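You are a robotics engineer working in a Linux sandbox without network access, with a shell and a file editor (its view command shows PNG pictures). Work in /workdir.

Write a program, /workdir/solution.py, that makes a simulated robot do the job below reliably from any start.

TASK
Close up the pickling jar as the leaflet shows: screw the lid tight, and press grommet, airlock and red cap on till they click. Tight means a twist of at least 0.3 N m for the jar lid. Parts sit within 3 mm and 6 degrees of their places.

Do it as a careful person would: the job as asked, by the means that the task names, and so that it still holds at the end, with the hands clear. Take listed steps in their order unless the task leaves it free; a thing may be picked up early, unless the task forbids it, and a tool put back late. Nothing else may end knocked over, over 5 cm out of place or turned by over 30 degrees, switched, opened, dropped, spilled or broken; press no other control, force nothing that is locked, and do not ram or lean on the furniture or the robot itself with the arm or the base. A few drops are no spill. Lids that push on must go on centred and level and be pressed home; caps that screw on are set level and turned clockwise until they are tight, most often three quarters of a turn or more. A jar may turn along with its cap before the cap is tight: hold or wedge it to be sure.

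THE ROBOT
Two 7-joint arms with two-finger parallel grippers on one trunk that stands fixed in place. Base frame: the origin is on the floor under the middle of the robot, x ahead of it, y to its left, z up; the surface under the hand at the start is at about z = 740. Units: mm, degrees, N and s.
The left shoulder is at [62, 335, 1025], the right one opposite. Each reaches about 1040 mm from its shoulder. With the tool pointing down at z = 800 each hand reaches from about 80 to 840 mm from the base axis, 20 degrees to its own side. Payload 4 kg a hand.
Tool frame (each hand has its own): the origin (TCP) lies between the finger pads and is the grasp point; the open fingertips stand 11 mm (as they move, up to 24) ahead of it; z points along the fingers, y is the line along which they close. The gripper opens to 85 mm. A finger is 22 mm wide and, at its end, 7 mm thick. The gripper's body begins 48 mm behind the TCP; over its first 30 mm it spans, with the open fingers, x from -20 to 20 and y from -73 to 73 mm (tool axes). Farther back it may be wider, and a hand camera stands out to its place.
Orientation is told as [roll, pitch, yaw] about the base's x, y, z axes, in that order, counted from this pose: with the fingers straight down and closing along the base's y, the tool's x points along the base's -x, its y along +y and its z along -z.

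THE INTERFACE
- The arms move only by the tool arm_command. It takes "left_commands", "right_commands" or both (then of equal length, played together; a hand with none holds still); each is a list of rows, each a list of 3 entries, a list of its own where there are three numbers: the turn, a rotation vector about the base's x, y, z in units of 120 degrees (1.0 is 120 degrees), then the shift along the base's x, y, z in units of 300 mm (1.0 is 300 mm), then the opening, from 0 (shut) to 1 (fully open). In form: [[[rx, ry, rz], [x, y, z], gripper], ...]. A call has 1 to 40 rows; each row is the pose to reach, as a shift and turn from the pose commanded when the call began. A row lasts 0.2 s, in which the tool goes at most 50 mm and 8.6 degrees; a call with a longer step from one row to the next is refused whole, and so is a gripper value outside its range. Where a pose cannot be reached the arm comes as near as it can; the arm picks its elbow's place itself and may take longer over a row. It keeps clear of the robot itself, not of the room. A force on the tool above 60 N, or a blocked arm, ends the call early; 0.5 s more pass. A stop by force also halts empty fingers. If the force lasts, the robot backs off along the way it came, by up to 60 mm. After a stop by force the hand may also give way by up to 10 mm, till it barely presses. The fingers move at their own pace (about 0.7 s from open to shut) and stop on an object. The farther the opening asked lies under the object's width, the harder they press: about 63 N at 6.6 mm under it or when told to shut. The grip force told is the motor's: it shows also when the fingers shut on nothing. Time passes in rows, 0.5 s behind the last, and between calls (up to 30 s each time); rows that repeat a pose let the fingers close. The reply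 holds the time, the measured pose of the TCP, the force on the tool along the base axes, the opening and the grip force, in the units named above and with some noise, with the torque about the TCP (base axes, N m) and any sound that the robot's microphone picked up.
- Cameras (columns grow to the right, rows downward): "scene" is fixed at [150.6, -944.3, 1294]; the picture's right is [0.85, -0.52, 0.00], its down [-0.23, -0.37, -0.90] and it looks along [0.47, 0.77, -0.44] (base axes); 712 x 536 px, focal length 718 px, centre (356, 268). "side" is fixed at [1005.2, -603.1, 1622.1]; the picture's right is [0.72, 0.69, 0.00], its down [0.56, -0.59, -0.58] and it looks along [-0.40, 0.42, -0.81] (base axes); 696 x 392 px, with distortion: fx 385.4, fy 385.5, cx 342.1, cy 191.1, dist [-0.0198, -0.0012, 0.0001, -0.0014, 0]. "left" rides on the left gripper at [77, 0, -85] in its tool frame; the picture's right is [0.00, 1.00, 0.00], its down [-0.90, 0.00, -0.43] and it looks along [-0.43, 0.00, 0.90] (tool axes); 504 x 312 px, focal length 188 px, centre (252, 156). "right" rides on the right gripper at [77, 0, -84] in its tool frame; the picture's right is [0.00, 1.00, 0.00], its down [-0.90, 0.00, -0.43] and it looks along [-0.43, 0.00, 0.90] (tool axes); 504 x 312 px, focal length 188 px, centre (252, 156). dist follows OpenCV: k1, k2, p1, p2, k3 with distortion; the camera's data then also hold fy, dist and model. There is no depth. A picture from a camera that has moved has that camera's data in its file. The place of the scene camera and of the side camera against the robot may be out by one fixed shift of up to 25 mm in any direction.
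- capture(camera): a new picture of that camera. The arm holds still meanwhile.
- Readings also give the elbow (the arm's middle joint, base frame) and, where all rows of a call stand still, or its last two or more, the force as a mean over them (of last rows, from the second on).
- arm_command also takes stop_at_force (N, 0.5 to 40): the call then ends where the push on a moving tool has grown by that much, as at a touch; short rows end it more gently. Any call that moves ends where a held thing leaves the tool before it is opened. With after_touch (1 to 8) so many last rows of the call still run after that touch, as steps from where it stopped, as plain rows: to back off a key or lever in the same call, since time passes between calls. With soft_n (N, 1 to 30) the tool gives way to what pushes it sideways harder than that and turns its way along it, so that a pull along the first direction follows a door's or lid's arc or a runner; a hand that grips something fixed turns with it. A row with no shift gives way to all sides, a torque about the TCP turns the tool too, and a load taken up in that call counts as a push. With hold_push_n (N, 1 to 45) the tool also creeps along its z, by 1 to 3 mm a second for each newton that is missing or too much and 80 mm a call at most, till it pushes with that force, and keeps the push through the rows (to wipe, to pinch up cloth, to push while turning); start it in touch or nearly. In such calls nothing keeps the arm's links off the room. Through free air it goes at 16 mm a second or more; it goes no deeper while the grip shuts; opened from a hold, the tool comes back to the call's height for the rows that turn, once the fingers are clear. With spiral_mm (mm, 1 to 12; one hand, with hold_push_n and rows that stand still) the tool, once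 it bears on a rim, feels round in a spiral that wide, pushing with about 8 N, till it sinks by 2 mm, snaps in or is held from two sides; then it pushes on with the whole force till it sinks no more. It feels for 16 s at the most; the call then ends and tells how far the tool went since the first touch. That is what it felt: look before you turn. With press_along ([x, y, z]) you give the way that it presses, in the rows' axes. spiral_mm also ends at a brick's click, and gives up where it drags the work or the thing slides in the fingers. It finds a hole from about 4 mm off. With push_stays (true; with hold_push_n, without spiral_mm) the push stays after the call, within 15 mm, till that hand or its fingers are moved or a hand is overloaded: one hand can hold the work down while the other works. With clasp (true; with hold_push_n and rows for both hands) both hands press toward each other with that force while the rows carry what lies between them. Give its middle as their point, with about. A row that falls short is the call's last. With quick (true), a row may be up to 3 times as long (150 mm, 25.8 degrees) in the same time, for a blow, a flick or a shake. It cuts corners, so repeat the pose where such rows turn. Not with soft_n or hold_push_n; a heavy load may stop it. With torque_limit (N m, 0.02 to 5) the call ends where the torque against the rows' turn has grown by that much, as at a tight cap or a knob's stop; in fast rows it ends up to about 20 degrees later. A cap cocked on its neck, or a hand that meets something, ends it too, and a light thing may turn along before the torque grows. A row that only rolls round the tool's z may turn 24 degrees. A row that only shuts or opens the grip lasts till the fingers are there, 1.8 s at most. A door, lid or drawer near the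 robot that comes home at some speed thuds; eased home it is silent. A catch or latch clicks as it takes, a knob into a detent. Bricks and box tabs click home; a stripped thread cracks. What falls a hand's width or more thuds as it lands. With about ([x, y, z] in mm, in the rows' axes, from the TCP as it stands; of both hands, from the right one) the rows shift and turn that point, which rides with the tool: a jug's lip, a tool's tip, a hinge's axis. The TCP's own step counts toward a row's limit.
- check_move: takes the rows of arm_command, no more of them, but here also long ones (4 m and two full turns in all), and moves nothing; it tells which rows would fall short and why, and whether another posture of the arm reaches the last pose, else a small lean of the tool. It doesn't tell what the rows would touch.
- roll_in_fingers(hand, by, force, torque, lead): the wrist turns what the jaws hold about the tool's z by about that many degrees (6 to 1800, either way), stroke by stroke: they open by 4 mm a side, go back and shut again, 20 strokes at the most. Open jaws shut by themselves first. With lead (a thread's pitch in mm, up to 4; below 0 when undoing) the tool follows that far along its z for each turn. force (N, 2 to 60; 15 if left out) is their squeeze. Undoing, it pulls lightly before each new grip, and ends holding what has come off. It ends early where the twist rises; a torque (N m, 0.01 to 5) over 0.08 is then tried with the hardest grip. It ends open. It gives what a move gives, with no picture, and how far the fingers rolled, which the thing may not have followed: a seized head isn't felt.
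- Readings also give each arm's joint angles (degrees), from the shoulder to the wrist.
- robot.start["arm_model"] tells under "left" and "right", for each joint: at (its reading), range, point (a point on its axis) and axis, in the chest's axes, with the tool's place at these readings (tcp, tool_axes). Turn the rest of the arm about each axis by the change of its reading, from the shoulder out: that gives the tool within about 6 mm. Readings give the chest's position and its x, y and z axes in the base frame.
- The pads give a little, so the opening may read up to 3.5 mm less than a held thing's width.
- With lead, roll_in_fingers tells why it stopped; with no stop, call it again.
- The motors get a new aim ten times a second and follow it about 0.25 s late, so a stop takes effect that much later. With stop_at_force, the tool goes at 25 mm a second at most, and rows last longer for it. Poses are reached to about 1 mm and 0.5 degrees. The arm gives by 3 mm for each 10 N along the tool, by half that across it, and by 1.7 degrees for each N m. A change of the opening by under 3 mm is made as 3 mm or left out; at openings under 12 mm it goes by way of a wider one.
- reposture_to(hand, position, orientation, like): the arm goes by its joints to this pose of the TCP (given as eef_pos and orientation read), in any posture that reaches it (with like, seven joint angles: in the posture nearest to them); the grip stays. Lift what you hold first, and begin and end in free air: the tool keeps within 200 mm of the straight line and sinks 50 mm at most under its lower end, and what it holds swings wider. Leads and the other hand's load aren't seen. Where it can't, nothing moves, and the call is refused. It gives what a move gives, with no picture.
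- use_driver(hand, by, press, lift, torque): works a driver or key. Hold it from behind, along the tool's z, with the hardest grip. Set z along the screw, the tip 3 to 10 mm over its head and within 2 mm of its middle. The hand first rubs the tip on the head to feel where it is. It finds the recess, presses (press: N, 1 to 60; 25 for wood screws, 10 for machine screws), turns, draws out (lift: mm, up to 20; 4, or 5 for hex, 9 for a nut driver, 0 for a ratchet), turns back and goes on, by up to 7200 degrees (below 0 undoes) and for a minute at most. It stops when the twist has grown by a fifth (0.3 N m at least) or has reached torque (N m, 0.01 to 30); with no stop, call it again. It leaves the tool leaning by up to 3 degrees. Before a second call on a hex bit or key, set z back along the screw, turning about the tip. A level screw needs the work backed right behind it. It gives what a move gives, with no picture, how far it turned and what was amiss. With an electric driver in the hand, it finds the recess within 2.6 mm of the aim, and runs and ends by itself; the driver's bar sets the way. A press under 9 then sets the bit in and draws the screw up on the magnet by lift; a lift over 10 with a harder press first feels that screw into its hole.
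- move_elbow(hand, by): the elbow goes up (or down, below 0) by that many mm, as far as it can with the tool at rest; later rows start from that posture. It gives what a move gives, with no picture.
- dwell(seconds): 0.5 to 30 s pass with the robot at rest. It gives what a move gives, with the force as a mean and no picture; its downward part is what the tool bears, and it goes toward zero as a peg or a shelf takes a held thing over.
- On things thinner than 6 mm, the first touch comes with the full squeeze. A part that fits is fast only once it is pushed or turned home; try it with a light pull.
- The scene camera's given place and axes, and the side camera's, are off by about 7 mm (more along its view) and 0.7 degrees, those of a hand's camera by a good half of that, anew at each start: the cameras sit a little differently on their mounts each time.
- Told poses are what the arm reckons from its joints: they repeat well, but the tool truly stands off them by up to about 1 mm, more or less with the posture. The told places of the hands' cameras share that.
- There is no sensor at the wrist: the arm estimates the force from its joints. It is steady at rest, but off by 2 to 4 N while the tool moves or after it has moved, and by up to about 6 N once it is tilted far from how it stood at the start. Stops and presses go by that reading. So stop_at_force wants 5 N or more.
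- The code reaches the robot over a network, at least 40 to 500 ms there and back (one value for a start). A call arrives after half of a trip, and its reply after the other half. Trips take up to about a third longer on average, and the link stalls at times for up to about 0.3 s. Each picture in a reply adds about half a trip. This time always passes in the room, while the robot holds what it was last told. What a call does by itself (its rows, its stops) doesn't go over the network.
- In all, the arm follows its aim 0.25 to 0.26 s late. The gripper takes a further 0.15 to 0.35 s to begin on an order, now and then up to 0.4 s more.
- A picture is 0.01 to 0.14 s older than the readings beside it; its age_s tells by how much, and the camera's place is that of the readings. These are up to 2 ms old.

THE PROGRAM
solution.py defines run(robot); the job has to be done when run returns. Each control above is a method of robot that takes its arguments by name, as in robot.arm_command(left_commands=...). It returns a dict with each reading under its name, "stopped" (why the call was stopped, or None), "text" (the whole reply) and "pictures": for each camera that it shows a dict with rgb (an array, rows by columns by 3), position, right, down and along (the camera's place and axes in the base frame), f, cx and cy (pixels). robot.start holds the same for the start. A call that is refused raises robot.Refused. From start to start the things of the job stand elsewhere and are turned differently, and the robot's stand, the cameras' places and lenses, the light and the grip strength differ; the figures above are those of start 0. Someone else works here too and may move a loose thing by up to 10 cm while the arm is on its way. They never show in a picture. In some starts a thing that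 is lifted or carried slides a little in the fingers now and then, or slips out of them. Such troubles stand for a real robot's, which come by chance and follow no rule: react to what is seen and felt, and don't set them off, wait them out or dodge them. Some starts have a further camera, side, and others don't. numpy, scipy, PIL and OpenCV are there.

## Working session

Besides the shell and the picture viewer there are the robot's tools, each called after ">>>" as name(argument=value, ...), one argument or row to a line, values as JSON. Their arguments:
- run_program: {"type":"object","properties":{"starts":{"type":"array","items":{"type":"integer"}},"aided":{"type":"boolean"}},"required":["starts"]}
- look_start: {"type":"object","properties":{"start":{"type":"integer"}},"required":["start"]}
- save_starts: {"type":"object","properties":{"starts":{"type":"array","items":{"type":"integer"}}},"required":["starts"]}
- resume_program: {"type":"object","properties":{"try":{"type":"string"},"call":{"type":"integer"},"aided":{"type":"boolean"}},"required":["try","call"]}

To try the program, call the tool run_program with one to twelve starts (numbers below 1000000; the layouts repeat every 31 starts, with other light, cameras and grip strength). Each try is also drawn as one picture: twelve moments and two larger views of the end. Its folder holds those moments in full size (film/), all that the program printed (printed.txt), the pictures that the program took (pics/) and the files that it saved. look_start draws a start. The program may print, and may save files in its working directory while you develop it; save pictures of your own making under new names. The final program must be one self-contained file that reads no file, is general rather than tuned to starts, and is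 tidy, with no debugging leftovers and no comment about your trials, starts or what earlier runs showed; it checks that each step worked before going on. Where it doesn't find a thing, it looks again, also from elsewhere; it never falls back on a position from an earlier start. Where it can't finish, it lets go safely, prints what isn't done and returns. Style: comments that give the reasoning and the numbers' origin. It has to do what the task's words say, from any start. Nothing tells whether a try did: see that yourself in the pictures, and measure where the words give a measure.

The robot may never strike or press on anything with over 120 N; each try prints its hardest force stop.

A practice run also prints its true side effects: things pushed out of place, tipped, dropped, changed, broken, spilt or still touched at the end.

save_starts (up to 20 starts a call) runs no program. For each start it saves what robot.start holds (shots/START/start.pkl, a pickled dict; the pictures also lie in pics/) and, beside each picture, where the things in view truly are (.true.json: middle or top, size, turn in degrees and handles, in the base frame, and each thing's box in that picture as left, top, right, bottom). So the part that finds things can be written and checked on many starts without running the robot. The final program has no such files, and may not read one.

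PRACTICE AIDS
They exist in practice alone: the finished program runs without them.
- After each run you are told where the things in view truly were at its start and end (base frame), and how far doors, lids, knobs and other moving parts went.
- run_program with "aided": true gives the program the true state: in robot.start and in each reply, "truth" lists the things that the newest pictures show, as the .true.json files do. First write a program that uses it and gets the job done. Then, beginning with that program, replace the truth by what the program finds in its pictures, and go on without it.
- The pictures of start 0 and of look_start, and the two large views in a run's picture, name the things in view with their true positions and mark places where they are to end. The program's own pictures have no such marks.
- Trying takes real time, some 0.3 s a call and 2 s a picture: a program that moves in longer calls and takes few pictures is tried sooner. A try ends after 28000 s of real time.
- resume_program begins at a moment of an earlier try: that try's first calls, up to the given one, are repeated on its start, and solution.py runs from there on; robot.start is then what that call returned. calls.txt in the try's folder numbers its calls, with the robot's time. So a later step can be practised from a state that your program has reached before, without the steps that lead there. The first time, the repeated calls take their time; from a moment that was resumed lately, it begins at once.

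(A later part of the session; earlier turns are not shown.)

```bash
cd /workdir && wc -l src/*.py && cat src/job.py
```

```text
   211 src/arms.py
    76 src/dev.py
    16 src/drop.py
   426 src/eye.py
   292 src/eye_v1.py
   126 src/find.py
   850 src/job.py
    13 src/res.py
  2010 total


# ------------------------------------------------------------------ the parts

# width: the diameter taken; ask: the opening asked for; zone: where that diameter lies along the axis;
# level: how far along the axis the pads reach; slant: the most that the fingers may differ from the axis;
# aside: how far off the axis the grip lies. The gasket is taken by its wall, so that it stays round.
Grip = namedtuple('Grip', 'width ask zone level slant aside', defaults=[0])
# seat: height of the part's middle over the jar's rim; base: what it is lined up with; slack: how far above its
# seat it may be let go; top: the grip for setting it in; under: a grip from its other end, along the reversed axis.
Part = namedtuple('Part', 'label seat base slack top under')
PARTS = {
    'weight': Part('glass weight', -12, 'neck', 4, Grip(15.5, 0, (-3, 11), -0.5, 40), Grip(49, 0, (3, 11), -1, 30)),
    'gasket': Part('gasket', -1, 'neck', 7, Grip(11, 0, (-5, 5), -2.5, 30, 23.5), Grip(9, 0, (-3, 5), -2, 30, 22)),
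    'lid': Part('lid', 13, 'gasket', 4, Grip(38, 0, (2, 17), 4, 40), Grip(67, 0, (-1, 17), 3, 30)),
    'grommet': Part('grommet', 21.5, 'lid', 6, Grip(23, 19, (1, 8.5), 0, 80), Grip(16, 12.5, (-1, 8.5), 0.5, 30)),
    'airlock': Part('airlock', 45.5, 'grommet', 5, Grip(33.5, 0, (-15, 39), -3, 110), Grip(8.4, 0, (16, 39), 22, 30)),
    'cup': Part('float cup', 58.5, 'lid', 32, Grip(21, 18, (-16, 16), 6, 100), Grip(21, 18, (-16, 16), 5, 100)),
    'cap': Part('red cap', 82.5, 'lid', 4, Grip(41, 0, (-5, 5), -3.5, 40), Grip(41, 0, (-5, 5), -3.5, 30)),
}
PUSH_FITS = ('grommet', 'airlock', 'cap')
ATTEMPTS = 6
JAR_HEIGHT = 115.0
LID_PITCH, LID_TRAVEL = 4.0, 8.0            # the lid comes down 8 mm in two turns
TABLE_EDGE = 500.0
WORK_AREA = ((480, 826), (-700, 380))       # x from the table's edge to the leaflets, y as far as the hands reach

Grasp = namedtuple('Grasp', 'cost hand grip slant side opening pose')


def grasp_pose(body, grip, slant, side, opening, floor):
    """The tool's pose for a grip, drawn back as far as the floor demands."""
    axis = body.axis if grip is PARTS[body.name].top else -body.axis
    side = unit(side - (side @ axis) * axis)
    sin, cos = np.sin(np.radians(slant)), np.cos(np.radians(slant))
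    x, z = sin * axis + cos * side, sin * side - cos * axis
    axes = np.c_[x, np.cross(z, x), z]
    closed = min(grip.width, grip.ask or grip.width)
    tip = tip_ahead(closed)
    # The pad's leading corner lies half a pad (11 mm) short of the axis from above, and 8 mm past it from the side.
    corner = body.centre + grip.level * axis + (19 * slant / 90 - 11) * side + grip.aside * axes[:, 1]
    pose = Pose(corner + 11 * x - tip * z, axes)
    if z[2] < -0.5:
        sunk = max(np.max(floor + room - placed(points, [pose])[0, :, 2])
                   for points, room in (hand_points(round(closed)), hand_points(round(opening))))
        pose = backed(pose, max(sunk, 0) / -z[2])
    return pose


def between_pads(body, grip, pose):
    """How many mm of the grip's zone, along the part's axis, the pads cover when they close at a pose."""
    axis = body.axis if grip is PARTS[body.name].top else -body.axis
    core = (body.centre + np.outer(np.arange(*grip.zone, 0.5), axis) - pose.place) @ pose.axes
    return 0.5 * np.sum((np.abs(core[:, 0]) < 10.5) & (core[:, 2] < tip_ahead(grip.ask or grip.width) - 1))


class Job:
    """What is known of the jar and its parts, and the steps that put them together."""

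    def __init__(self, robot):
        self.arms = Arms(robot)
        self.mounts = {hand: np.zeros(6) for hand in SHOULDERS}
        self.table, self.rim = 740.0, None
        self.loose = {}     # parts lying about, as last seen
        self.stack = {}     # the neck and what is on it
        self.held = {}      # hand: the part in that hand's tool frame
        self.taken = {}     # hand: the grasp it holds that part with
        self.vacated = []   # parts as they lay before they were picked from the table
        self.mistaken = []  # what looked like a part from afar, but not from near
        self.clicks = 0     # the count of clicks at which the part being fitted is home
        self.stations = cycle(((620, 10), (560, 25), (660, 15)))    # x and lean of each next survey

    # -------------------------------------------------------------- looking

    def look(self, hand):
        """Take a picture with a hand's camera."""
        picture = self.arms.call('capture', camera=hand)['pictures'][hand]
        hands = [(*self.arms.pose(h), self.arms.width(h)) for h in (hand, OTHER[hand])]
        view = View(picture, hands, self.mounts[hand], self.table)
        view.hiding = [*self.stack.values(), *(self.in_hand(h) for h in self.held)]
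        return view

    def in_hand(self, hand):
        """Where the held part is now. The grommet is squashed between the pads."""
        part, (place, axes) = self.held[hand], self.arms.pose(hand)
        squashed = max(1 - self.arms.width(hand) / self.taken[hand].grip.width, 0) * (part.name == 'grommet')
        return Body(part.name, place + axes @ part.centre, axes @ part.axis,
                    np.eye(3) - squashed * np.outer(axes[:, 1], axes[:, 1]))

    def hold(self, hand, body):
        """Note a part's pose in a hand. Flat pads keep a round part midway between them and parallel to them."""
        place, axes = self.arms.pose(hand)
        free = [1, bool(self.taken[hand].grip.aside), 1]
        self.held[hand] = Body(body.name, (body.centre - place) @ axes * free, body.axis @ axes * free)

    def get_ready(self):
        """Bring each arm into the posture with joint 7 mid-range, and find how its camera sits."""
        for hand, side in (('left', 1), ('right', -1)):
            self.arms.untwist(hand, [480, 300 * side, 1000])
        for hand, y in (('left', 90), ('right', -350)):
            views = []
            for shift in (0, -70, 70):
                # At this lean the fingers show against the table top.
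                self.travel(hand, Pose(np.array([640, y + shift, 985]), leaning(55, 0)))
                views.append(self.look(hand))
                self.mounts[hand], share = calibrate(views)
                if share > 0.8:
                    break

    def survey(self, x, lean):
        """Four pictures from about 320 mm above the table, which cover all that the hands can reach."""
        views = []
        self.park('left')
        for hand, stops in (('right', (-240, -460)), ('left', (-20, 200))):
            self.park(hand)
            for y in stops:
                self.travel(hand, Pose(np.array([x, y, 985]), leaning(lean, 0)))
                views.append(self.look(hand))
            self.park(hand)
        return views

    def search(self, names):
        """Survey the table till the jar and the first of these parts are found, each time from other places."""
        for _ in range(3):
            views = self.survey(*next(self.stations))
            if self.rim is None:
                self.find_jar(views)
            if self.rim is None:
                continue
            for name in names:
                body = self.loose.get(name) or self.find_part(name, views, WORK_AREA)
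                if body:
                    self.loose[name] = body
            if names[0] in self.loose:
                return
            self.mistaken = []
        raise Trouble('it is nowhere to be seen' if self.stack else 'the jar is nowhere to be seen')

    def find_part(self, name, views, area):
        """Look for a part where nothing else is, and where no closer look has shown that it is not."""
        def clearance(points):
            ruled_out = [body.distance(points) for body in self.mistaken if body.name == name]
            return np.min([self.clearance(points, name), *ruled_out], axis=0)

        return find(name, views, self.table, area, clearance)

    def find_jar(self, views):
        """Find the jar roughly by its green contents, then exactly by its neck, which gives the table's level too."""
        for spot, _ in spots('pickles', views, self.table, WORK_AREA, PATCHES['pickles'])[:1]:
            level = self.table + JAR_HEIGHT - half_height('neck')
            neck = max((Body('neck', [spot[0] + x, spot[1] + y, level]).fit(views, WIDE, loose=(8, 0.3))
                        for x, y in product((-10, 0, 10), range(-36, 37, 12))), key=lambda body: body.support)
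            if neck.support > 0.15:
                self.stack['neck'] = Body('neck', neck.centre)
                self.rim = neck.centre + half_height('neck') * UP
                self.table = self.rim[2] - JAR_HEIGHT

    def vantage(self, hand, body, views):
        """A pose from which the hand's camera sees a part about 35 degrees off the vertical, and from a new side.

        Costs are for, in turn: lacking room for the hand, things in the line of sight, a side that was seen before,
        a long way and a poor view, a straight wrist. A cup's end has to be seen to tell if it is the open one.
        """
        forward = heading(body.centre - SHOULDERS[hand])
        points, room = hand_points(FULL_OPENING)
        choices = []
        for bearing, lean, height in product(range(90, 271, 45), (10, 25, 40, 55), (180, 240)):
            way = toward(forward + bearing)
            eye, axes = body.centre + 130 * way + height * UP, leaning(lean, forward)
            pose = Pose(eye - axes @ CAMERA_PLACE, axes)
            right, down, along = CAMERA_AXES @ ((body.centre - eye) @ axes)
            in_view = abs(right) < along and -0.65 * along < down < 0.08 * along + 0.25 * abs(right)
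            if in_view and FOLDED < stretch(hand, pose) < REACH:
                cost = 10 * max(np.max(room + 15 - self.clearance(placed(points, [pose]), body.name)), 0)
                cost += 3 * max(15 - self.clearance(np.linspace(body.centre, eye, 21)[3:], body.name).min(), 0)
                cost += sum(40 * max(way @ unit((view.place - body.centre) * [1, 1, 0]), 0) for view in views)
                cost += norm(pose.place - self.arms.pose(hand).place) / 20 + height / 6 + lean / 5
                cost += max(25 - wrist_bend(hand, pose), 0)
                cost -= 60 * abs(way @ body.axis) * (body.name == 'cup' and abs(open_end(body, views)) < 0.05)
                choices.append((cost, pose))
        if not choices:
            raise Trouble('it lies out of reach')
        return min(choices, key=lambda choice: choice[0])[1]

    def locate(self, name, hand):
        """Look at a loose part from two sides. Pictures from before somebody moved it are dropped."""
        self.park(OTHER[hand])
        if self.arms.twisted(hand):
            self.park(hand)
        self.arms.asked[hand] = FULL_OPENING
        views = []
        for _ in range(6):
            body = self.loose[name]
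            self.travel(hand, self.vantage(hand, body, views))
            view = self.look(hand)
            views.append(view)
            if not self.still_there(body, view):
                views, body = [view], self.find_part(name, [view], around(body.centre, 140))
            elif len(views) > 1:
                body = self.find_part(name, views, around(body.centre, 40))
            if not body:
                self.mistaken.append(self.loose.pop(name))
                raise Trouble('it is not where it was seen')
            self.loose[name] = body
            if len(views) > 2 or len(views) == 2 and (name != 'cup' or abs(open_end(body, views)) > 0.05):
                return views
        raise Trouble('it does not show twice in the same place')

    @staticmethod
    def still_there(body, view):
        """Whether a new picture shows the part within 5 mm, across the line of sight, of where it was."""
        again = Body(body.name, body.centre, body.axis).fit([view], (5, 4, 3, 2.5), loose=(2, 4))
        aside = norm(np.cross(again.centre - body.centre, unit(body.centre - view.place)))
        return again.support > 0.5 * body.support and aside < 5

    # -------------------------------------------------------------- moving about

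    def clearance(self, points, but=None):
        """How far each point is from the bench's furniture, the jar and the loose parts."""
        if self.rim is None:
            return points[..., 2] - self.table - JAR_HEIGHT
        foot = self.rim - JAR_HEIGHT * UP
        gaps = [outside(np.abs(points - foot - box.mean(1)) - (box[:, 1] - box[:, 0]) / 2) for box in FURNITURE]
        gaps += [body.distance(points) for body in (*self.loose.values(), *self.stack.values()) if body.name != but]
        return np.min(gaps, axis=0)

    def route(self, hand, start, goal, load=None):
        """Rows that rise, cross and come down, drawn back toward the shoulder if that keeps them clearer."""
        points, _ = hand_points(round(max(self.arms.asked[hand], self.arms.width(hand))))
        if load:
            points = np.vstack([points, load.skin()])
        best = None
        for pull, rise in sorted(product((0, 70, 140), range(0, 281, 40)), key=lambda pair: 1.5 * pair[0] + pair[1]):
            level = min(start.place[2], goal.place[2]) + rise
            corners, poses = [], []
            for end in (start, goal):
                outward = toward(heading(end.place - SHOULDERS[hand]))
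                corners.append(within_reach(hand, moved(end, max(level - end.place[2], 0) * UP - pull * outward)))
            for first, second in zip([start, *corners], [*corners, goal]):
                # The motors run 0.25 s late, so a corner is only turned cleanly if its row is repeated.
                poses += [within_reach(hand, pose) for pose in line(hand, first, second)] + [second]
            poses = poses[:-1]
            world = placed(points, [start, *poses])
            # The board's peg, 34 high, has the table's colour and is not looked for: it is flown over everywhere.
            gaps = np.minimum(self.clearance(world), world[..., 2] - self.table - 25).min(1)
            # 20 mm of room are wanted, but near either end hardly more than there is at that end.
            gone = np.array([[norm(pose.place - end.place) for end in (start, goal)] for pose in [start, *poses]])
            wanted = np.minimum(20, (gaps[[0, -1]] - 2 + 0.25 * gone).min(1))
            lacking = max(np.max(wanted - gaps), 0)
            if best is None or lacking < best[0] - 1:
                best = lacking, poses
            if lacking == 0:
                break
        return best[1]

    def travel(self, hand, goal):
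        self.arms.go(hand, self.route(hand, self.arms.pose(hand), goal, self.held.get(hand)))

    def park(self, hand):
        """Off the table's front edge, on the hand's own side, where the other arm never comes."""
        home = Pose(np.array([450, 1.15 * SHOULDERS[hand][1], 980]), leaning(25, 0))
        if norm(self.arms.pose(hand).place - home.place) > 20:
< truncated lines 273-568 >
...both.centre[2]] - base.centre if near.support > 0.25 else 0
        self.rim = self.rim + shift
        for body in self.stack.values():
            body.centre = body.centre + shift
        far = Body(name, base.centre).fit([side], reaches, loose=(0.7, 0.2))
        side.place = side.place + (base.centre - far.centre) * (far.support > 0.2)

    def aim(self, name, hand):
        """Measure the held part and what it goes on with both cameras, and bring it over that.

        From a little short of the jar, a hand that points down sees past the part; one that lies level
        sees under it from over the jar. There the weight is lost against the neck, which is of the same glass.
        """
        own, short = [], 15 * UP - 45 * toward(self.bearing(hand))
        for offset in (short, 0, 0, 0)[:1 if name == 'weight' else None]:
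            self.travel(hand, within_reach(hand, self.upright(hand, self.held[hand], self.hover(name) + offset)))
            self.watch(OTHER[hand], self.hover(name)[2] + half_height(name) + 5)
            views = [self.look(hand), self.look(OTHER[hand])]
            own = own[:1] + views[:1]
            self.line_up(PARTS[name].base, own, views[1])
            self.refit(hand, views)
            body = self.in_hand(hand)
            if body.axis[2] < 0:
                raise Trouble('it is the wrong way up')
            if norm(body.centre - self.hover(name)) < 3 and angle(body.axis, UP) < 4:
                return
        self.travel(hand, self.upright(hand, self.held[hand], self.hover(name)))

    def set_in(self, name, hand):
        """Lower the held part till it bears. If that is too soon, aim anew, and then try a little to each side."""
        arms, part = self.arms, PARTS[name]
        for aside in ((0, 0, 0), (0, 0, 0), (1.2, 0, 0), (-1.2, 0, 0), (0, 1.2, 0), (0, -1.2, 0)):
            self.aim(name, hand)
            above = self.upright(hand, self.held[hand], self.hover(name) - 5 * UP + aside)
            for _ in range(2):
                arms.straight(hand, above)
            arms.feel(hand, self.upright(hand, self.held[hand], self.rim + (part.seat - 1.5) * UP + aside), 2.5)
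            self.check_grip(hand)
            if arms.clicks >= self.clicks or self.in_hand(hand).centre[2] - self.rim[2] - part.seat < part.slack:
                return
            self.draw_up(hand)
        raise Trouble('it does not go in')

    def come_over(self, hand, level, opening, twist=0):
        """Bring the fingertips 25 mm over a level on the jar's axis, with the other hand watching.

        Returns the pose at that level, which is as upright as the arm can be.
        """
        watcher = OTHER[hand]
        if norm((self.arms.pose(watcher).place - self.rim)[:2]) < 80:
            self.park(watcher)
        if self.arms.twisted(hand):
            self.park(hand)
        self.arms.asked[hand] = opening
        for lean in range(0, 40, 3):
            axes = leaning(lean, heading(self.rim - SHOULDERS[hand])) @ turn(-twist * UP)
            pose = Pose(np.array([*self.rim[:2], level]) - tip_ahead(opening) * axes[:, 2], axes)
            if stretch(hand, moved(pose, 25 * UP)) < REACH:
                break
        self.travel(hand, moved(pose, 25 * UP))
        self.watch(watcher, level + 10)
        return pose

    def press(self, hand, clicks):
        """Push down 3 mm (3 to 4 N) at a time till the count of clicks is reached, then take the load off.

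        The arm twists and drifts sideways under load, which would pry the fit, so each step undoes that.
        """
        arms = self.arms
        arms.nudge(hand)
        axes, rest = arms.pose(hand).axes, arms.read(hand, 'contact_force')
        shift, twist = np.zeros(3), np.zeros(3)
        for _ in range(25):
            push = arms.read(hand, 'contact_force') - rest
            if arms.clicks >= clicks or push[2] > 47:       # push fits take 45 N at most; at 60 the robot stops
                break
            step, undo = np.r_[0.2 * push[:2], -3], 0.5 * turn_between(arms.pose(hand).axes, axes)
            if arms.nudge(hand, step, undo):
                return
            shift, twist = shift + step, twist + undo
        arms.nudge(hand, -shift, -twist)

    def press_on(self, name, clicks):
        """Press the top part home with the fingertips: shut, or spread on the open airlock's rim.

        A part that is still gripped cannot follow the jerk of the click, and may pop out again.
        """
        hand = nearest_hand(self.rim)
        pose = self.come_over(hand, self.stack[name].heights()[1], 20 if name == 'airlock' else 0)
        self.arms.feel(hand, moved(pose, -3 * UP), 3)
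        self.press(hand, clicks)
        self.arms.straight(hand, within_reach(hand, moved(pose, 30 * UP)))
        self.arms.grip(hand, 50)

    def turn_lid(self, sense, strokes):
        """Turn the lid clockwise (sense 1) or back (-1), following its thread; returns the strokes it took.

        A stroke is 270 degrees, which joint 7 can do with 40 to spare at either end. Clockwise it ends when tight.
        That stop comes late, so the lid is run down by its narrow boss, where the fingers slide and spare the thread.
        """
        arms, hand, grip = self.arms, nearest_hand(self.rim), PARTS['lid'].top
        spread = grip.width + 14
        pose = self.come_over(hand, self.stack['lid'].heights()[1] + 3, spread, 135 * sense)
        lid, _ = self.inspect('lid', hand, -LID_TRAVEL, PARTS['lid'].slack)
        if lid.support < 0.2:
            raise Trouble('it does not show on the jar')
        self.stack['lid'] = Body('lid', [*self.rim[:2], lid.centre[2]])
        pose = Pose(lid.centre + (grip.level + 1) * UP - tip_ahead(grip.width) * pose.axes[:, 2], pose.axes)
        try:
            for stroke in range(1, strokes + 1):
                self.grip_lid(hand, pose)
                rows = [Pose(pose.place - LID_PITCH * degrees / 360 * UP, turn(-degrees * UP) @ pose.axes)
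                        for degrees in sense * np.arange(10, 271, 10)]
                if sense < 0:
                    arms.follow(hand, rows)
                elif arms.follow(hand, rows, torque_limit=0.35) and self.tighten(hand):
                    return stroke
                arms.grip(hand, spread)
                here = arms.pose(hand)
                gone = (sense * (heading(pose.axes[:, 0]) - heading(here.axes[:, 0])) + 45) % 360 - 45
                arms.go(hand, [Pose(here.place, here.axes @ turn(-degrees * UP))
                               for degrees in sense * np.linspace(0, gone, 15)[1:]])
                pose = moved(pose, (here.place[2] - pose.place[2]) * UP)
            if sense > 0:
                raise Trouble('it does not get tight')
            return strokes
        finally:
            arms.grip(hand, FULL_OPENING)
            arms.straight(hand, moved(arms.pose(hand), 35 * UP))

    def grip_lid(self, hand, pose):
        """Feel down round the lid on the jar and shut the fingers; returns the twist that is read without load."""
        if self.arms.feel(hand, pose, 5) > 3:
            raise Trouble('the fingers do not get round the lid')
        idle = self.arms.read(hand, 'torque')[2]
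        self.arms.grip(hand, 0)
        return (idle + self.arms.read(hand, 'torque')[2]) / 2

    def tighten(self, hand):
        """Turn on by degrees till the twist at rest reads 0.6 N m twice: the task's 0.3, and the reading's error.

        For this the lid is taken by its skirt, 20 mm farther down, where even a weak grip has the leverage.
        25 degrees take up the jar's play in its holder and the arm's give; a lid that turns so far is not tight yet.
        """
        arms = self.arms
        arms.grip(hand, FULL_OPENING)
        boss = arms.pose(hand)
        idle, twists = self.grip_lid(hand, moved(boss, -20 * UP)), [0.0, 0.0]
        while min(twists[-2:]) < 0.6 and len(twists) < 38:
            arms.nudge(hand, twist=-0.7 * (twists[-1] < 0.6) * UP)
            twists.append(arms.read(hand, 'torque')[2] - idle)
        arms.nudge(hand, twist=1.7 * max(twists[-1], 0) * UP)       # the arm is wound up by 1.7 degrees per N m
        arms.grip(hand, FULL_OPENING)
        arms.straight(hand, boss)
        return min(twists[-2:]) >= 0.6

    # -------------------------------------------------------------- checking

    def inspect(self, name, hand, low, high):
        """The part as both cameras see it, and whether it is level on the jar's axis, so far over its seat."""
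        seat = Body(name, self.rim + PARTS[name].seat * UP)
        views = [self.look(hand), self.look(OTHER[hand])]
        if name not in ('gasket', 'lid'):       # these hide what the pictures could be lined up by
            self.line_up('lid' if 'lid' in self.stack else 'neck', views[:1], views[1])
        in_glass = name in ('weight', 'cup')
        for view in views:
            # What the part sits on may be placed a little too high, and must not hide it for that.
            view.hiding = [Body(below.name, below.centre - 3 * UP) for below in self.stack.values() if not in_glass]
        guesses = [Body(name, seat.centre + rise * UP) for rise in np.arange(low, high + 20, 5)]
        body = max((guess.fit(views, WIDE, loose=(4, 6)) for guess in guesses),
                   key=lambda body: body.support - 0.005 * norm(body.centre - seat.centre))
        off, (_, top, radius) = body.centre - seat.centre, seat.solids[0]
        if in_glass and body.support < (0.45 if name == 'weight' else 0.35):
            # Through glass its edges hardly show, and the neck's pass for the weight's. But its colour shows.
            uv, _ = views[0].project(seat.centre + top * UP + 0.5 * radius * circle(UP, 16))
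            return seat, views[0].sample(views[0].likeness(name), uv).mean() > 0.5
        # The fit's tilt is good to about 2 mm at the rim, which on the grommet is more than 6 degrees.
        level = angle(body.axis, UP) < max(6, 130 / max(radius, half_height(name)))
        return body, body.support > 0.1 and level and norm(off[:2]) < 5 and low - 6 < off[2] < high + 3

    def check_set(self, name, hand):
        """Add a part that was let go to the stack. If it shows on the jar but sits wrongly, it is loose again."""
        self.stack.pop(name, None)
        body, seated = self.inspect(name, hand, 0, PARTS[name].slack * (name in (*PUSH_FITS, 'lid')))
        if seated:
            self.stack[name] = Body(name, [*self.rim[:2], body.centre[2]])
        elif body.support > 0.3:
            self.loose[name] = body
            raise Trouble('it sits askew')
        else:
            raise Trouble('it does not show on the jar')

    def on_jar(self, body):
        return body.centre[2] > self.rim[2] - 20 and norm((body.centre - self.rim)[:2]) < 30

    def retrieve(self, name):
        """Find a part that was lost, on the jar or else on the table."""
        hand = nearest_hand(self.rim)
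        self.come_over(hand, self.hover(name)[2] + half_height(name), 50)
        with suppress(Trouble):
            self.check_set(name, hand)
        if name not in self.stack and name not in self.loose:
            self.search([name])

    # -------------------------------------------------------------- the steps

    def put_on(self, name):
        """Fetch a part, turn it over if need be, set it on the jar and see that it sits there."""
        hand = self.lift_off(self.loose.pop(name)) if self.on_jar(self.loose[name]) else self.pick_up(name)
        if self.taken[hand].grip is PARTS[name].under:
            hand = self.hand_over(hand)
        self.clicks = self.arms.clicks + 1
        self.set_in(name, hand)
        self.let_go(hand)
        if name == 'cup':
            self.come_over(hand, self.stack['airlock'].heights()[1] + 10, 50)
        self.check_set(name, hand)

    def screw_down(self):
        """A lid that binds before it is down and level is cross-threaded, and is taken back off its thread.

        The thread has two turns, so a lid that ran freely into its third stroke is given 2 mm more of doubt.
        """
        hand, strokes = nearest_hand(self.rim), self.turn_lid(1, 8)
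        lid, seated = self.inspect('lid', hand, -LID_TRAVEL, -LID_TRAVEL + 2 * (strokes >= 3))
        if not seated:
            self.turn_lid(-1, min(strokes, 3))
            self.check_set('lid', hand)
            raise Trouble('it bound before it was down')
        self.stack['lid'] = Body('lid', [*self.rim[:2], lid.centre[2]])
        self.rim[2] = lid.centre[2] + LID_TRAVEL - PARTS['lid'].seat

    def click_home(self, name):
        """Press a part that has not clicked as it was set in. One that still does not has to be set in anew."""
        if self.arms.clicks < self.clicks:
            self.press_on(name, self.clicks)
        if self.arms.clicks < self.clicks:
            self.check_set(name, nearest_hand(self.rim))
            self.loose[name] = self.stack.pop(name)
            raise Trouble('it does not click')
        self.stack[name] = Body(name, self.rim + PARTS[name].seat * UP)

    def assemble(self, name):
        """Do one step of the leaflet, going on from wherever a mishap leaves the part."""
        for _ in range(ATTEMPTS):
            try:
                self.empty_hands()
                if name not in self.stack and name not in self.loose:
                    self.retrieve(name)
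                if name not in self.stack:
                    self.put_on(name)
                if name == 'lid':
                    self.screw_down()
                elif name in PUSH_FITS:
                    self.click_home(name)
                return True
            except Trouble as trouble:
                print(f'{PARTS[name].label}: {trouble}')
        return False

    def stand_clear(self):
        """Let go of everything, if need be by feeling straight down for the table, and take the hands away."""
        with suppress(Trouble):
            self.empty_hands()
        for hand in SHOULDERS:
            with suppress(Trouble):
                if hand in self.held:
                    here = self.arms.pose(hand)
                    self.arms.feel(hand, moved(here, (self.table - here.place[2]) * UP), 5)
                    self.let_go(hand)
                self.park(hand)


def nearest_hand(place):
    return min(SHOULDERS, key=lambda hand: norm(SHOULDERS[hand] - place))


def around(centre, radius):
    return [(c - radius, c + radius) for c in centre[:2]]


def run(robot):
    """Do the leaflet's steps in order, stopping at one that cannot be done, since the later ones would bury it."""
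    job, steps = Job(robot), list(PARTS)
    try:
        job.get_ready()
        job.search(steps)
        while steps and job.assemble(steps[0]):
            steps.pop(0)
    except Trouble as trouble:
        print(trouble)
    job.stand_clear()
    print('Not done: ' + ', '.join(PARTS[name].label for name in steps) if steps else 'The jar is closed up.')
```

```bash
cd /workdir && cat src/arms.py && cat cov.py stub.py ed1.py mk.sh
```

```text
# ------------------------------------------------------------------ the arms

SHOULDERS = {'left': np.array([62.0, 335.0, 1025.0]), 'right': np.array([62.0, -335.0, 1025.0])}
OTHER = {'left': 'right', 'right': 'left'}
WRIST_TO_TCP = 309.5    # both from the arm model; a straight arm spans 735 from shoulder to wrist,
REACH = 718.0           # and the last 17 mm are left out because the elbow gets too fast there
FOLDED = 290.0          # the elbow is at its end at 243
UPPER_ARM, FOREARM = 420.8, 314.3
DOWN_AXES = np.diag([-1.0, 1.0, -1.0])      # the tool's axes at the orientation [0, 0, 0]

Pose = namedtuple('Pose', 'place axes')


class Trouble(Exception):
    """A step did not go as planned; the text says what was seen or felt."""


def leaning(lean, azimuth):
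    """Tool axes with the fingers tipped from straight down toward an azimuth and the camera on top."""
    return turn(azimuth * UP) @ turn([0, -lean, 0]) @ np.diag([1.0, -1.0, -1.0])


def moved(pose, shift):
    return Pose(pose.place + shift, pose.axes)


def backed(pose, distance):
    return moved(pose, -distance * pose.axes[:, 2])


def stretch(hand, pose):
    """The distance from shoulder to wrist."""
    return norm(pose.place - WRIST_TO_TCP * pose.axes[:, 2] - SHOULDERS[hand])


def within_reach(hand, pose):
    """The pose, shifted level toward or away from the shoulder as far as the arm needs."""
    arm = pose.place - WRIST_TO_TCP * pose.axes[:, 2] - SHOULDERS[hand]
    flat = arm * [1, 1, 0]
    nearest, farthest = (np.sqrt(max(span ** 2 - arm[2] ** 2, 0)) for span in (FOLDED, REACH))
    return moved(pose, unit(flat) * (np.clip(norm(flat), nearest, farthest) - norm(flat)))


def wrist_bend(hand, pose):
    """Joint 6 with the elbow up. Near zero the wrist is singular, and the arm can come out of it twisted."""
    arm = pose.place - WRIST_TO_TCP * pose.axes[:, 2] - SHOULDERS[hand]
    at_wrist = np.arccos(np.clip((FOREARM ** 2 + arm @ arm - UPPER_ARM ** 2) / (2 * FOREARM * norm(arm)), -1, 1))
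    sideways = unit(np.cross(UP, arm))
    forearm = turn(np.degrees(at_wrist) * sideways) @ arm
    return angle(forearm, pose.axes[:, 2]) * np.sign(np.cross(forearm, pose.axes[:, 2]) @ sideways)


def lean_and_twist(hand, pose):
    """The tool's lean (a rotation vector), and its twist from 'camera away from the shoulder'.

    Joint 7 ends at 175 degrees either side of that, so no move may twist through 180.
    """
    lean = unit(np.cross(-UP, pose.axes[:, 2])) * angle(-UP, pose.axes[:, 2])
    twist = heading(turn(-lean) @ pose.axes[:, 0]) - heading(pose.place - SHOULDERS[hand])
    return lean, (twist + 180) % 360 - 180


def line(hand, start, goal, step=40.0):
    """Rows from one pose to another, each under the interface's 50 mm and 8.6 degrees."""
    ends = []
    for pose in (start, goal):
        lean, twist = lean_and_twist(hand, pose)
        ends.append(np.r_[pose.place, lean, twist + heading(pose.place - SHOULDERS[hand])])
    way = ends[1] - ends[0]
    count = int(max(norm(way[:3]) / step, (norm(way[3:6]) + abs(way[6])) / 8)) + 1
    return [Pose(row[:3], turn(row[3:6]) @ leaning(0, row[6])) for row in np.linspace(*ends, count + 1)[1:]]


class Arms:
    """The robot's calls in terms of poses. Rows start from the measured pose, so errors do not add up."""

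    def __init__(self, robot):
        self.robot, self.reading = robot, robot.start
        self.asked = {hand: FULL_OPENING for hand in SHOULDERS}
        self.clicks = 0

    def call(self, control, **arguments):
        """Make a call and count the fits that are home: one snaps in, and pops if it comes out."""
        try:
            reply = getattr(self.robot, control)(**arguments)
        except self.robot.Refused as refusal:
            raise Trouble(f'the robot refused a call ({refusal})') from None
        heard = str(reply.get('heard'))
        self.clicks += heard.count('snap') - heard.count('pop')
        return reply

    def move(self, control, **arguments):
        """Make a call that moves; returns why it ended early, or None."""
        self.reading = self.call(control, **arguments)
        return self.reading['stopped'] or next((key for key in self.reading if 'out of reach' in key), None)

    def read(self, hand, what):
        return np.array(self.reading[f'{hand}_{what}'], float)

    def pose(self, hand):
        axes = Rotation.from_euler('xyz', self.read(hand, 'orientation'), degrees=True).as_matrix() @ DOWN_AXES
        return Pose(self.read(hand, 'eef_pos'), axes)

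    def width(self, hand):
        return float(np.clip(self.read(hand, 'grip_width'), 0, FULL_OPENING))

    def rows(self, hand, poses, start):
        """The poses as the interface wants them: from the start, in units of 120 degrees and 300 mm."""
        opening = min(self.asked[hand] / FULL_OPENING, 1.0)
        return {f'{hand}_commands': [[(turn_between(start.axes, pose.axes) / 120).tolist(),
                                      ((pose.place - start.place) / 300).tolist(), opening] for pose in poses]}

    def follow(self, hand, poses, **limits):
        """Play the poses; returns why that ended early, or None. A call turns less than half a turn."""
        start, poses = self.pose(hand), list(poses)
        while poses:
            count = next((i for i, pose in enumerate(poses)
                          if i == 40 or norm(turn_between(start.axes, pose.axes)) > 155), len(poses))
            ended = self.move('arm_command', **self.rows(hand, poses[:count], start), **limits)
            if ended and (limits or 'left the tool' not in ended):
                return ended
            if ended:
                # That stop also comes when a part only shifts between the pads. The grip is checked on arrival.
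                start = self.pose(hand)
                away = [norm(pose.place - start.place) / 5 + norm(turn_between(start.axes, pose.axes))
                        for pose in poses[:count]]
                poses = poses[np.argmin(away) + 1:]
                poses = poses and line(hand, start, poses[0]) + poses[1:]
            else:
                start, poses = poses[count - 1], poses[count:]
        return None

    def go(self, hand, poses):
        """A move through free air, with a last still row so that a picture may follow."""
        ended = self.follow(hand, poses + poses[-1:])
        if ended:
            raise Trouble(f'a move of the {hand} hand ended early ({ended})')

    def straight(self, hand, goal, step=20.0):
        self.go(hand, line(hand, self.pose(hand), goal, step))

    def feel(self, hand, goal, step):
        """Move till the tool touches something or arrives; returns the distance that is left.

        The force estimate drifts by up to 4 N in a move, so a stop at 6 N counts only if one at 9 N confirms it.
        """
        for force in (6, 9):
            ended = self.follow(hand, line(hand, self.pose(hand), goal, step), stop_at_force=force)
            if not ended:
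                return 0.0
            if 'as much as was asked' not in ended:
                break
        return norm(goal.place - self.pose(hand).place)

    def nudge(self, hand, shift=np.zeros(3), twist=np.zeros(3)):
        """Change the commanded pose a little, keeping whatever load the arm bears, and rest there."""
        here, count = self.pose(hand), int(max(norm(shift) / 20, norm(twist) / 8)) + 1
        return self.follow(hand, [Pose(here.place + share * shift, turn(share * twist) @ here.axes)
                                  for share in (*np.arange(1, count + 1) / count, 1, 1)])

    def grip(self, hand, opening):
        if abs(opening - self.asked[hand]) > 0.5:
            self.asked[hand] = opening
            self.follow(hand, [self.pose(hand)])

    def untwist(self, hand, place):
        """Go by the joints to a place, fingers down, in the posture with the elbow up and joint 7 mid-range."""
        self.move('reposture_to', hand=hand, position=list(map(float, place)), orientation=[0, 0, 180],
                  like=[0, 25, 0, 80, 0, 75, 0])

    def twisted(self, hand):
        """Whether joint 3 or 5 has wandered so far from zero that the wrist is about to turn over."""
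        return np.abs(self.read(hand, 'joint angles')[[2, 4]]).max() > 60

    def can_follow(self, hand, poses):
        poses = poses[::-(len(poses) // 40 + 1)][::-1]
        reply = self.call('check_move', **self.rows(hand, poses, self.pose(hand)))
        return not any('would fall short' in key for key in reply)


# ------------------------------------------------------------------ keeping clear

# What is fixed on the bench, as boxes (x, y and z ranges) from the foot of the jar, whose holder is screwed down.
FURNITURE = np.array([
    [(-58, 58), (-58, 58), (-50, 26)],          # the holder
    [(-41, 41), (-41, 41), (-50, 95)],          # the jar below its neck
    [(122, 400), (-900, 440), (150, 268)],      # the leaflets, whose tops overhang
    [(150, 400), (-900, 440), (-50, 268)],
    [(-36, 16), (-800, -475), (-50, 92)],       # the water filter's cartridges
    [(-155, -90), (-800, -515), (-50, 118)],    # its spout and fittings
    [(-137, -73), (-800, -500), (-50, 9)]], float)


@lru_cache(maxsize=None)
def hand_points(width):
    """Points 25 mm apart or less all over the hand, and the room each wants: more, the farther from the tips."""
    points = []
    for (first, second, third, fourth), other_side in hand_pieces(width):
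        sizes = (norm(other_side[0] - first), norm(second - first), norm(fourth - first))
        for a, b, c in product(*(np.linspace(0, 1, int(size / 25) + 2) for size in sizes)):
            if {a, b, c} & {0, 1}:
                points.append((1 - c) * (first + b * (second - first)) + c * (fourth + b * (third - fourth))
                              + a * (other_side[0] - first))
    points = np.array(points)
    return points, np.clip(1.5 + 0.12 * (tip_ahead(width) - points[:, 2]), 1.5, 10)


def placed(points, poses):
    return np.array([pose.place + points @ pose.axes.T for pose in poses])
from stub import *
import sys
from multiprocessing import Pool
def one(a):
    name,x,y,jy,ax=a
    s,j=mk(); j.rim=np.array([700,jy,855.]); j.stack={'neck':Body('neck',j.rim-11.5*UP)}
    for n in list(PARTS)[1:list(PARTS).index(name)]: j.stack[n]=Body(n,j.rim+(PARTS[n].seat-8*(n=='lid'))*UP)
    b=Body(name,[x,y,0],ax); b.centre[2]+=740-b.heights()[0]
    if j.clearance(b.skin()).min()<0: return '  #'
    j.loose[name]=b; g=j.options(b,True)
    return '  -' if not g else f'{min(g[0].cost,99):3.0f}'
if __name__=='__main__':
    jy=int(sys.argv[1]); ys=range(jy+450,jy-480,-30)
    print(' '*12,''.join(f'{(y-jy)//10:3d}' for y in ys))
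    with Pool(2) as p:
        for n in sys.argv[2:]:
            n,*az=n.split(':'); ax=toward(float(az[0])) if az else UP
            for x in (815,790,760): print(f'{n:8}{x} ',''.join(p.map(one,[(n,x,y,jy,ax) for y in ys])),flush=True)
from lg import *
class Stub:
    class Refused(Exception): pass
    def __init__(s):
        s.p={h:Pose(np.array([450,1.15*SHOULDERS[h][1],980.]),leaning(25,0)) for h in OTHER}; s.w={h:85. for h in OTHER}; s.start=s.reply(); s.path=[]
    def reply(s):
        r={'stopped':None}
        for h in OTHER:
            r[h+'_eef_pos']=s.p[h].place; r[h+'_orientation']=Rotation.from_matrix(s.p[h].axes@DOWN_AXES).as_euler('xyz',degrees=True)
            r[h+'_grip_width']=s.w[h]; r[h+'_grip_force']=3; r[h+'_joint angles']=[0]*7
        return r
    def check_move(s,**k): return {}
    def arm_command(s,**k):
        for h in OTHER:
            p0=s.p[h]
            for t,d,o in k.get(h+'_commands',[]):
                n=Pose(p0.place+np.array(d)*300,turn(np.array(t)*120)@p0.axes)
                assert norm(n.place-s.p[h].place)<50 and norm(turn_between(s.p[h].axes,n.axes))<(8.6 if norm(n.place-s.p[h].place)>.1 else 24)
                s.p[h]=n; s.w[h]=o*85 or s.hard; s.path.append((dict(s.p),dict(s.w)))
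        return s.reply()
def mk():
    s=Stub(); j=Job(s); j.rim=np.array([700,-150,855.]); j.stack['neck']=Body('neck',j.rim-11.5*UP); j.look=lambda h:None; j.refit=lambda h,v:None
    return s,j
if __name__=='__main__':
  from scipy.spatial import cKDTree
  for name in PARTS:
    for c in ([600,100,0],[600,-350,0]):
        s,j=mk(); b=Body(name,np.array(c)+(740+half_height(name))*UP,-UP); j.loose[name]=b
        g=j.options(b,True)[0]; s.hard=g.grip.width; j.go_near(g); j.close_on(b,g); s.path=[]; s.hard=PARTS[name].top.width
        j.gripping=lambda h:True
        try: t=j.hand_over(g.hand)
        except Trouble as e: print(name,e); continue
        gap=min(cKDTree(placed(hand_points(round(w['left']))[0],[p['left']])[0]).query(placed(hand_points(round(w['right']))[0],[p['right']])[0])[0].min() for p,w in s.path)
        low=min(placed(hand_points(85)[0],[p[t]])[0][:,2].min() for p,w in s.path); k=j.taken[t]
        print(name,g.hand,g.slant,'taker slant',k.slant,'z',k.pose.axes[:,2],'x',k.pose.axes[:,0],'bend',round(wrist_bend(t,k.pose)),'gap',round(gap,1),'low',round(low),j.held[t].axis)
import re
def sub(path, old, new):
    s=open(path).read(); assert s.count(old)==1,(path,s.count(old),old[:60]); open(path,'w').write(s.replace(old,new))
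def func(path, name, new, indent='    '):
    s=open(path).read()
    m=re.search(r'^%s(@staticmethod\n%s)?def %s\(.*?(?=^\n*(?:%s(?:def |@|# ---)|def |class |[A-Z_]+ = )|\Z)'%(indent,indent,name,indent),s,re.S|re.M); assert m,name
    open(path,'w').write(s[:m.start()]+new.strip('\n')+'\n'+s[m.end():] if new else s[:m.start()]+s[m.end():].lstrip('\n'))
#!/bin/bash
cd /workdir; cat src/eye.py src/find.py src/arms.py src/job.py > solution.py; for f in "$@"; do cat src/$f.py >> solution.py; done; python -m py_compile solution.py && wc -l solution.py
```

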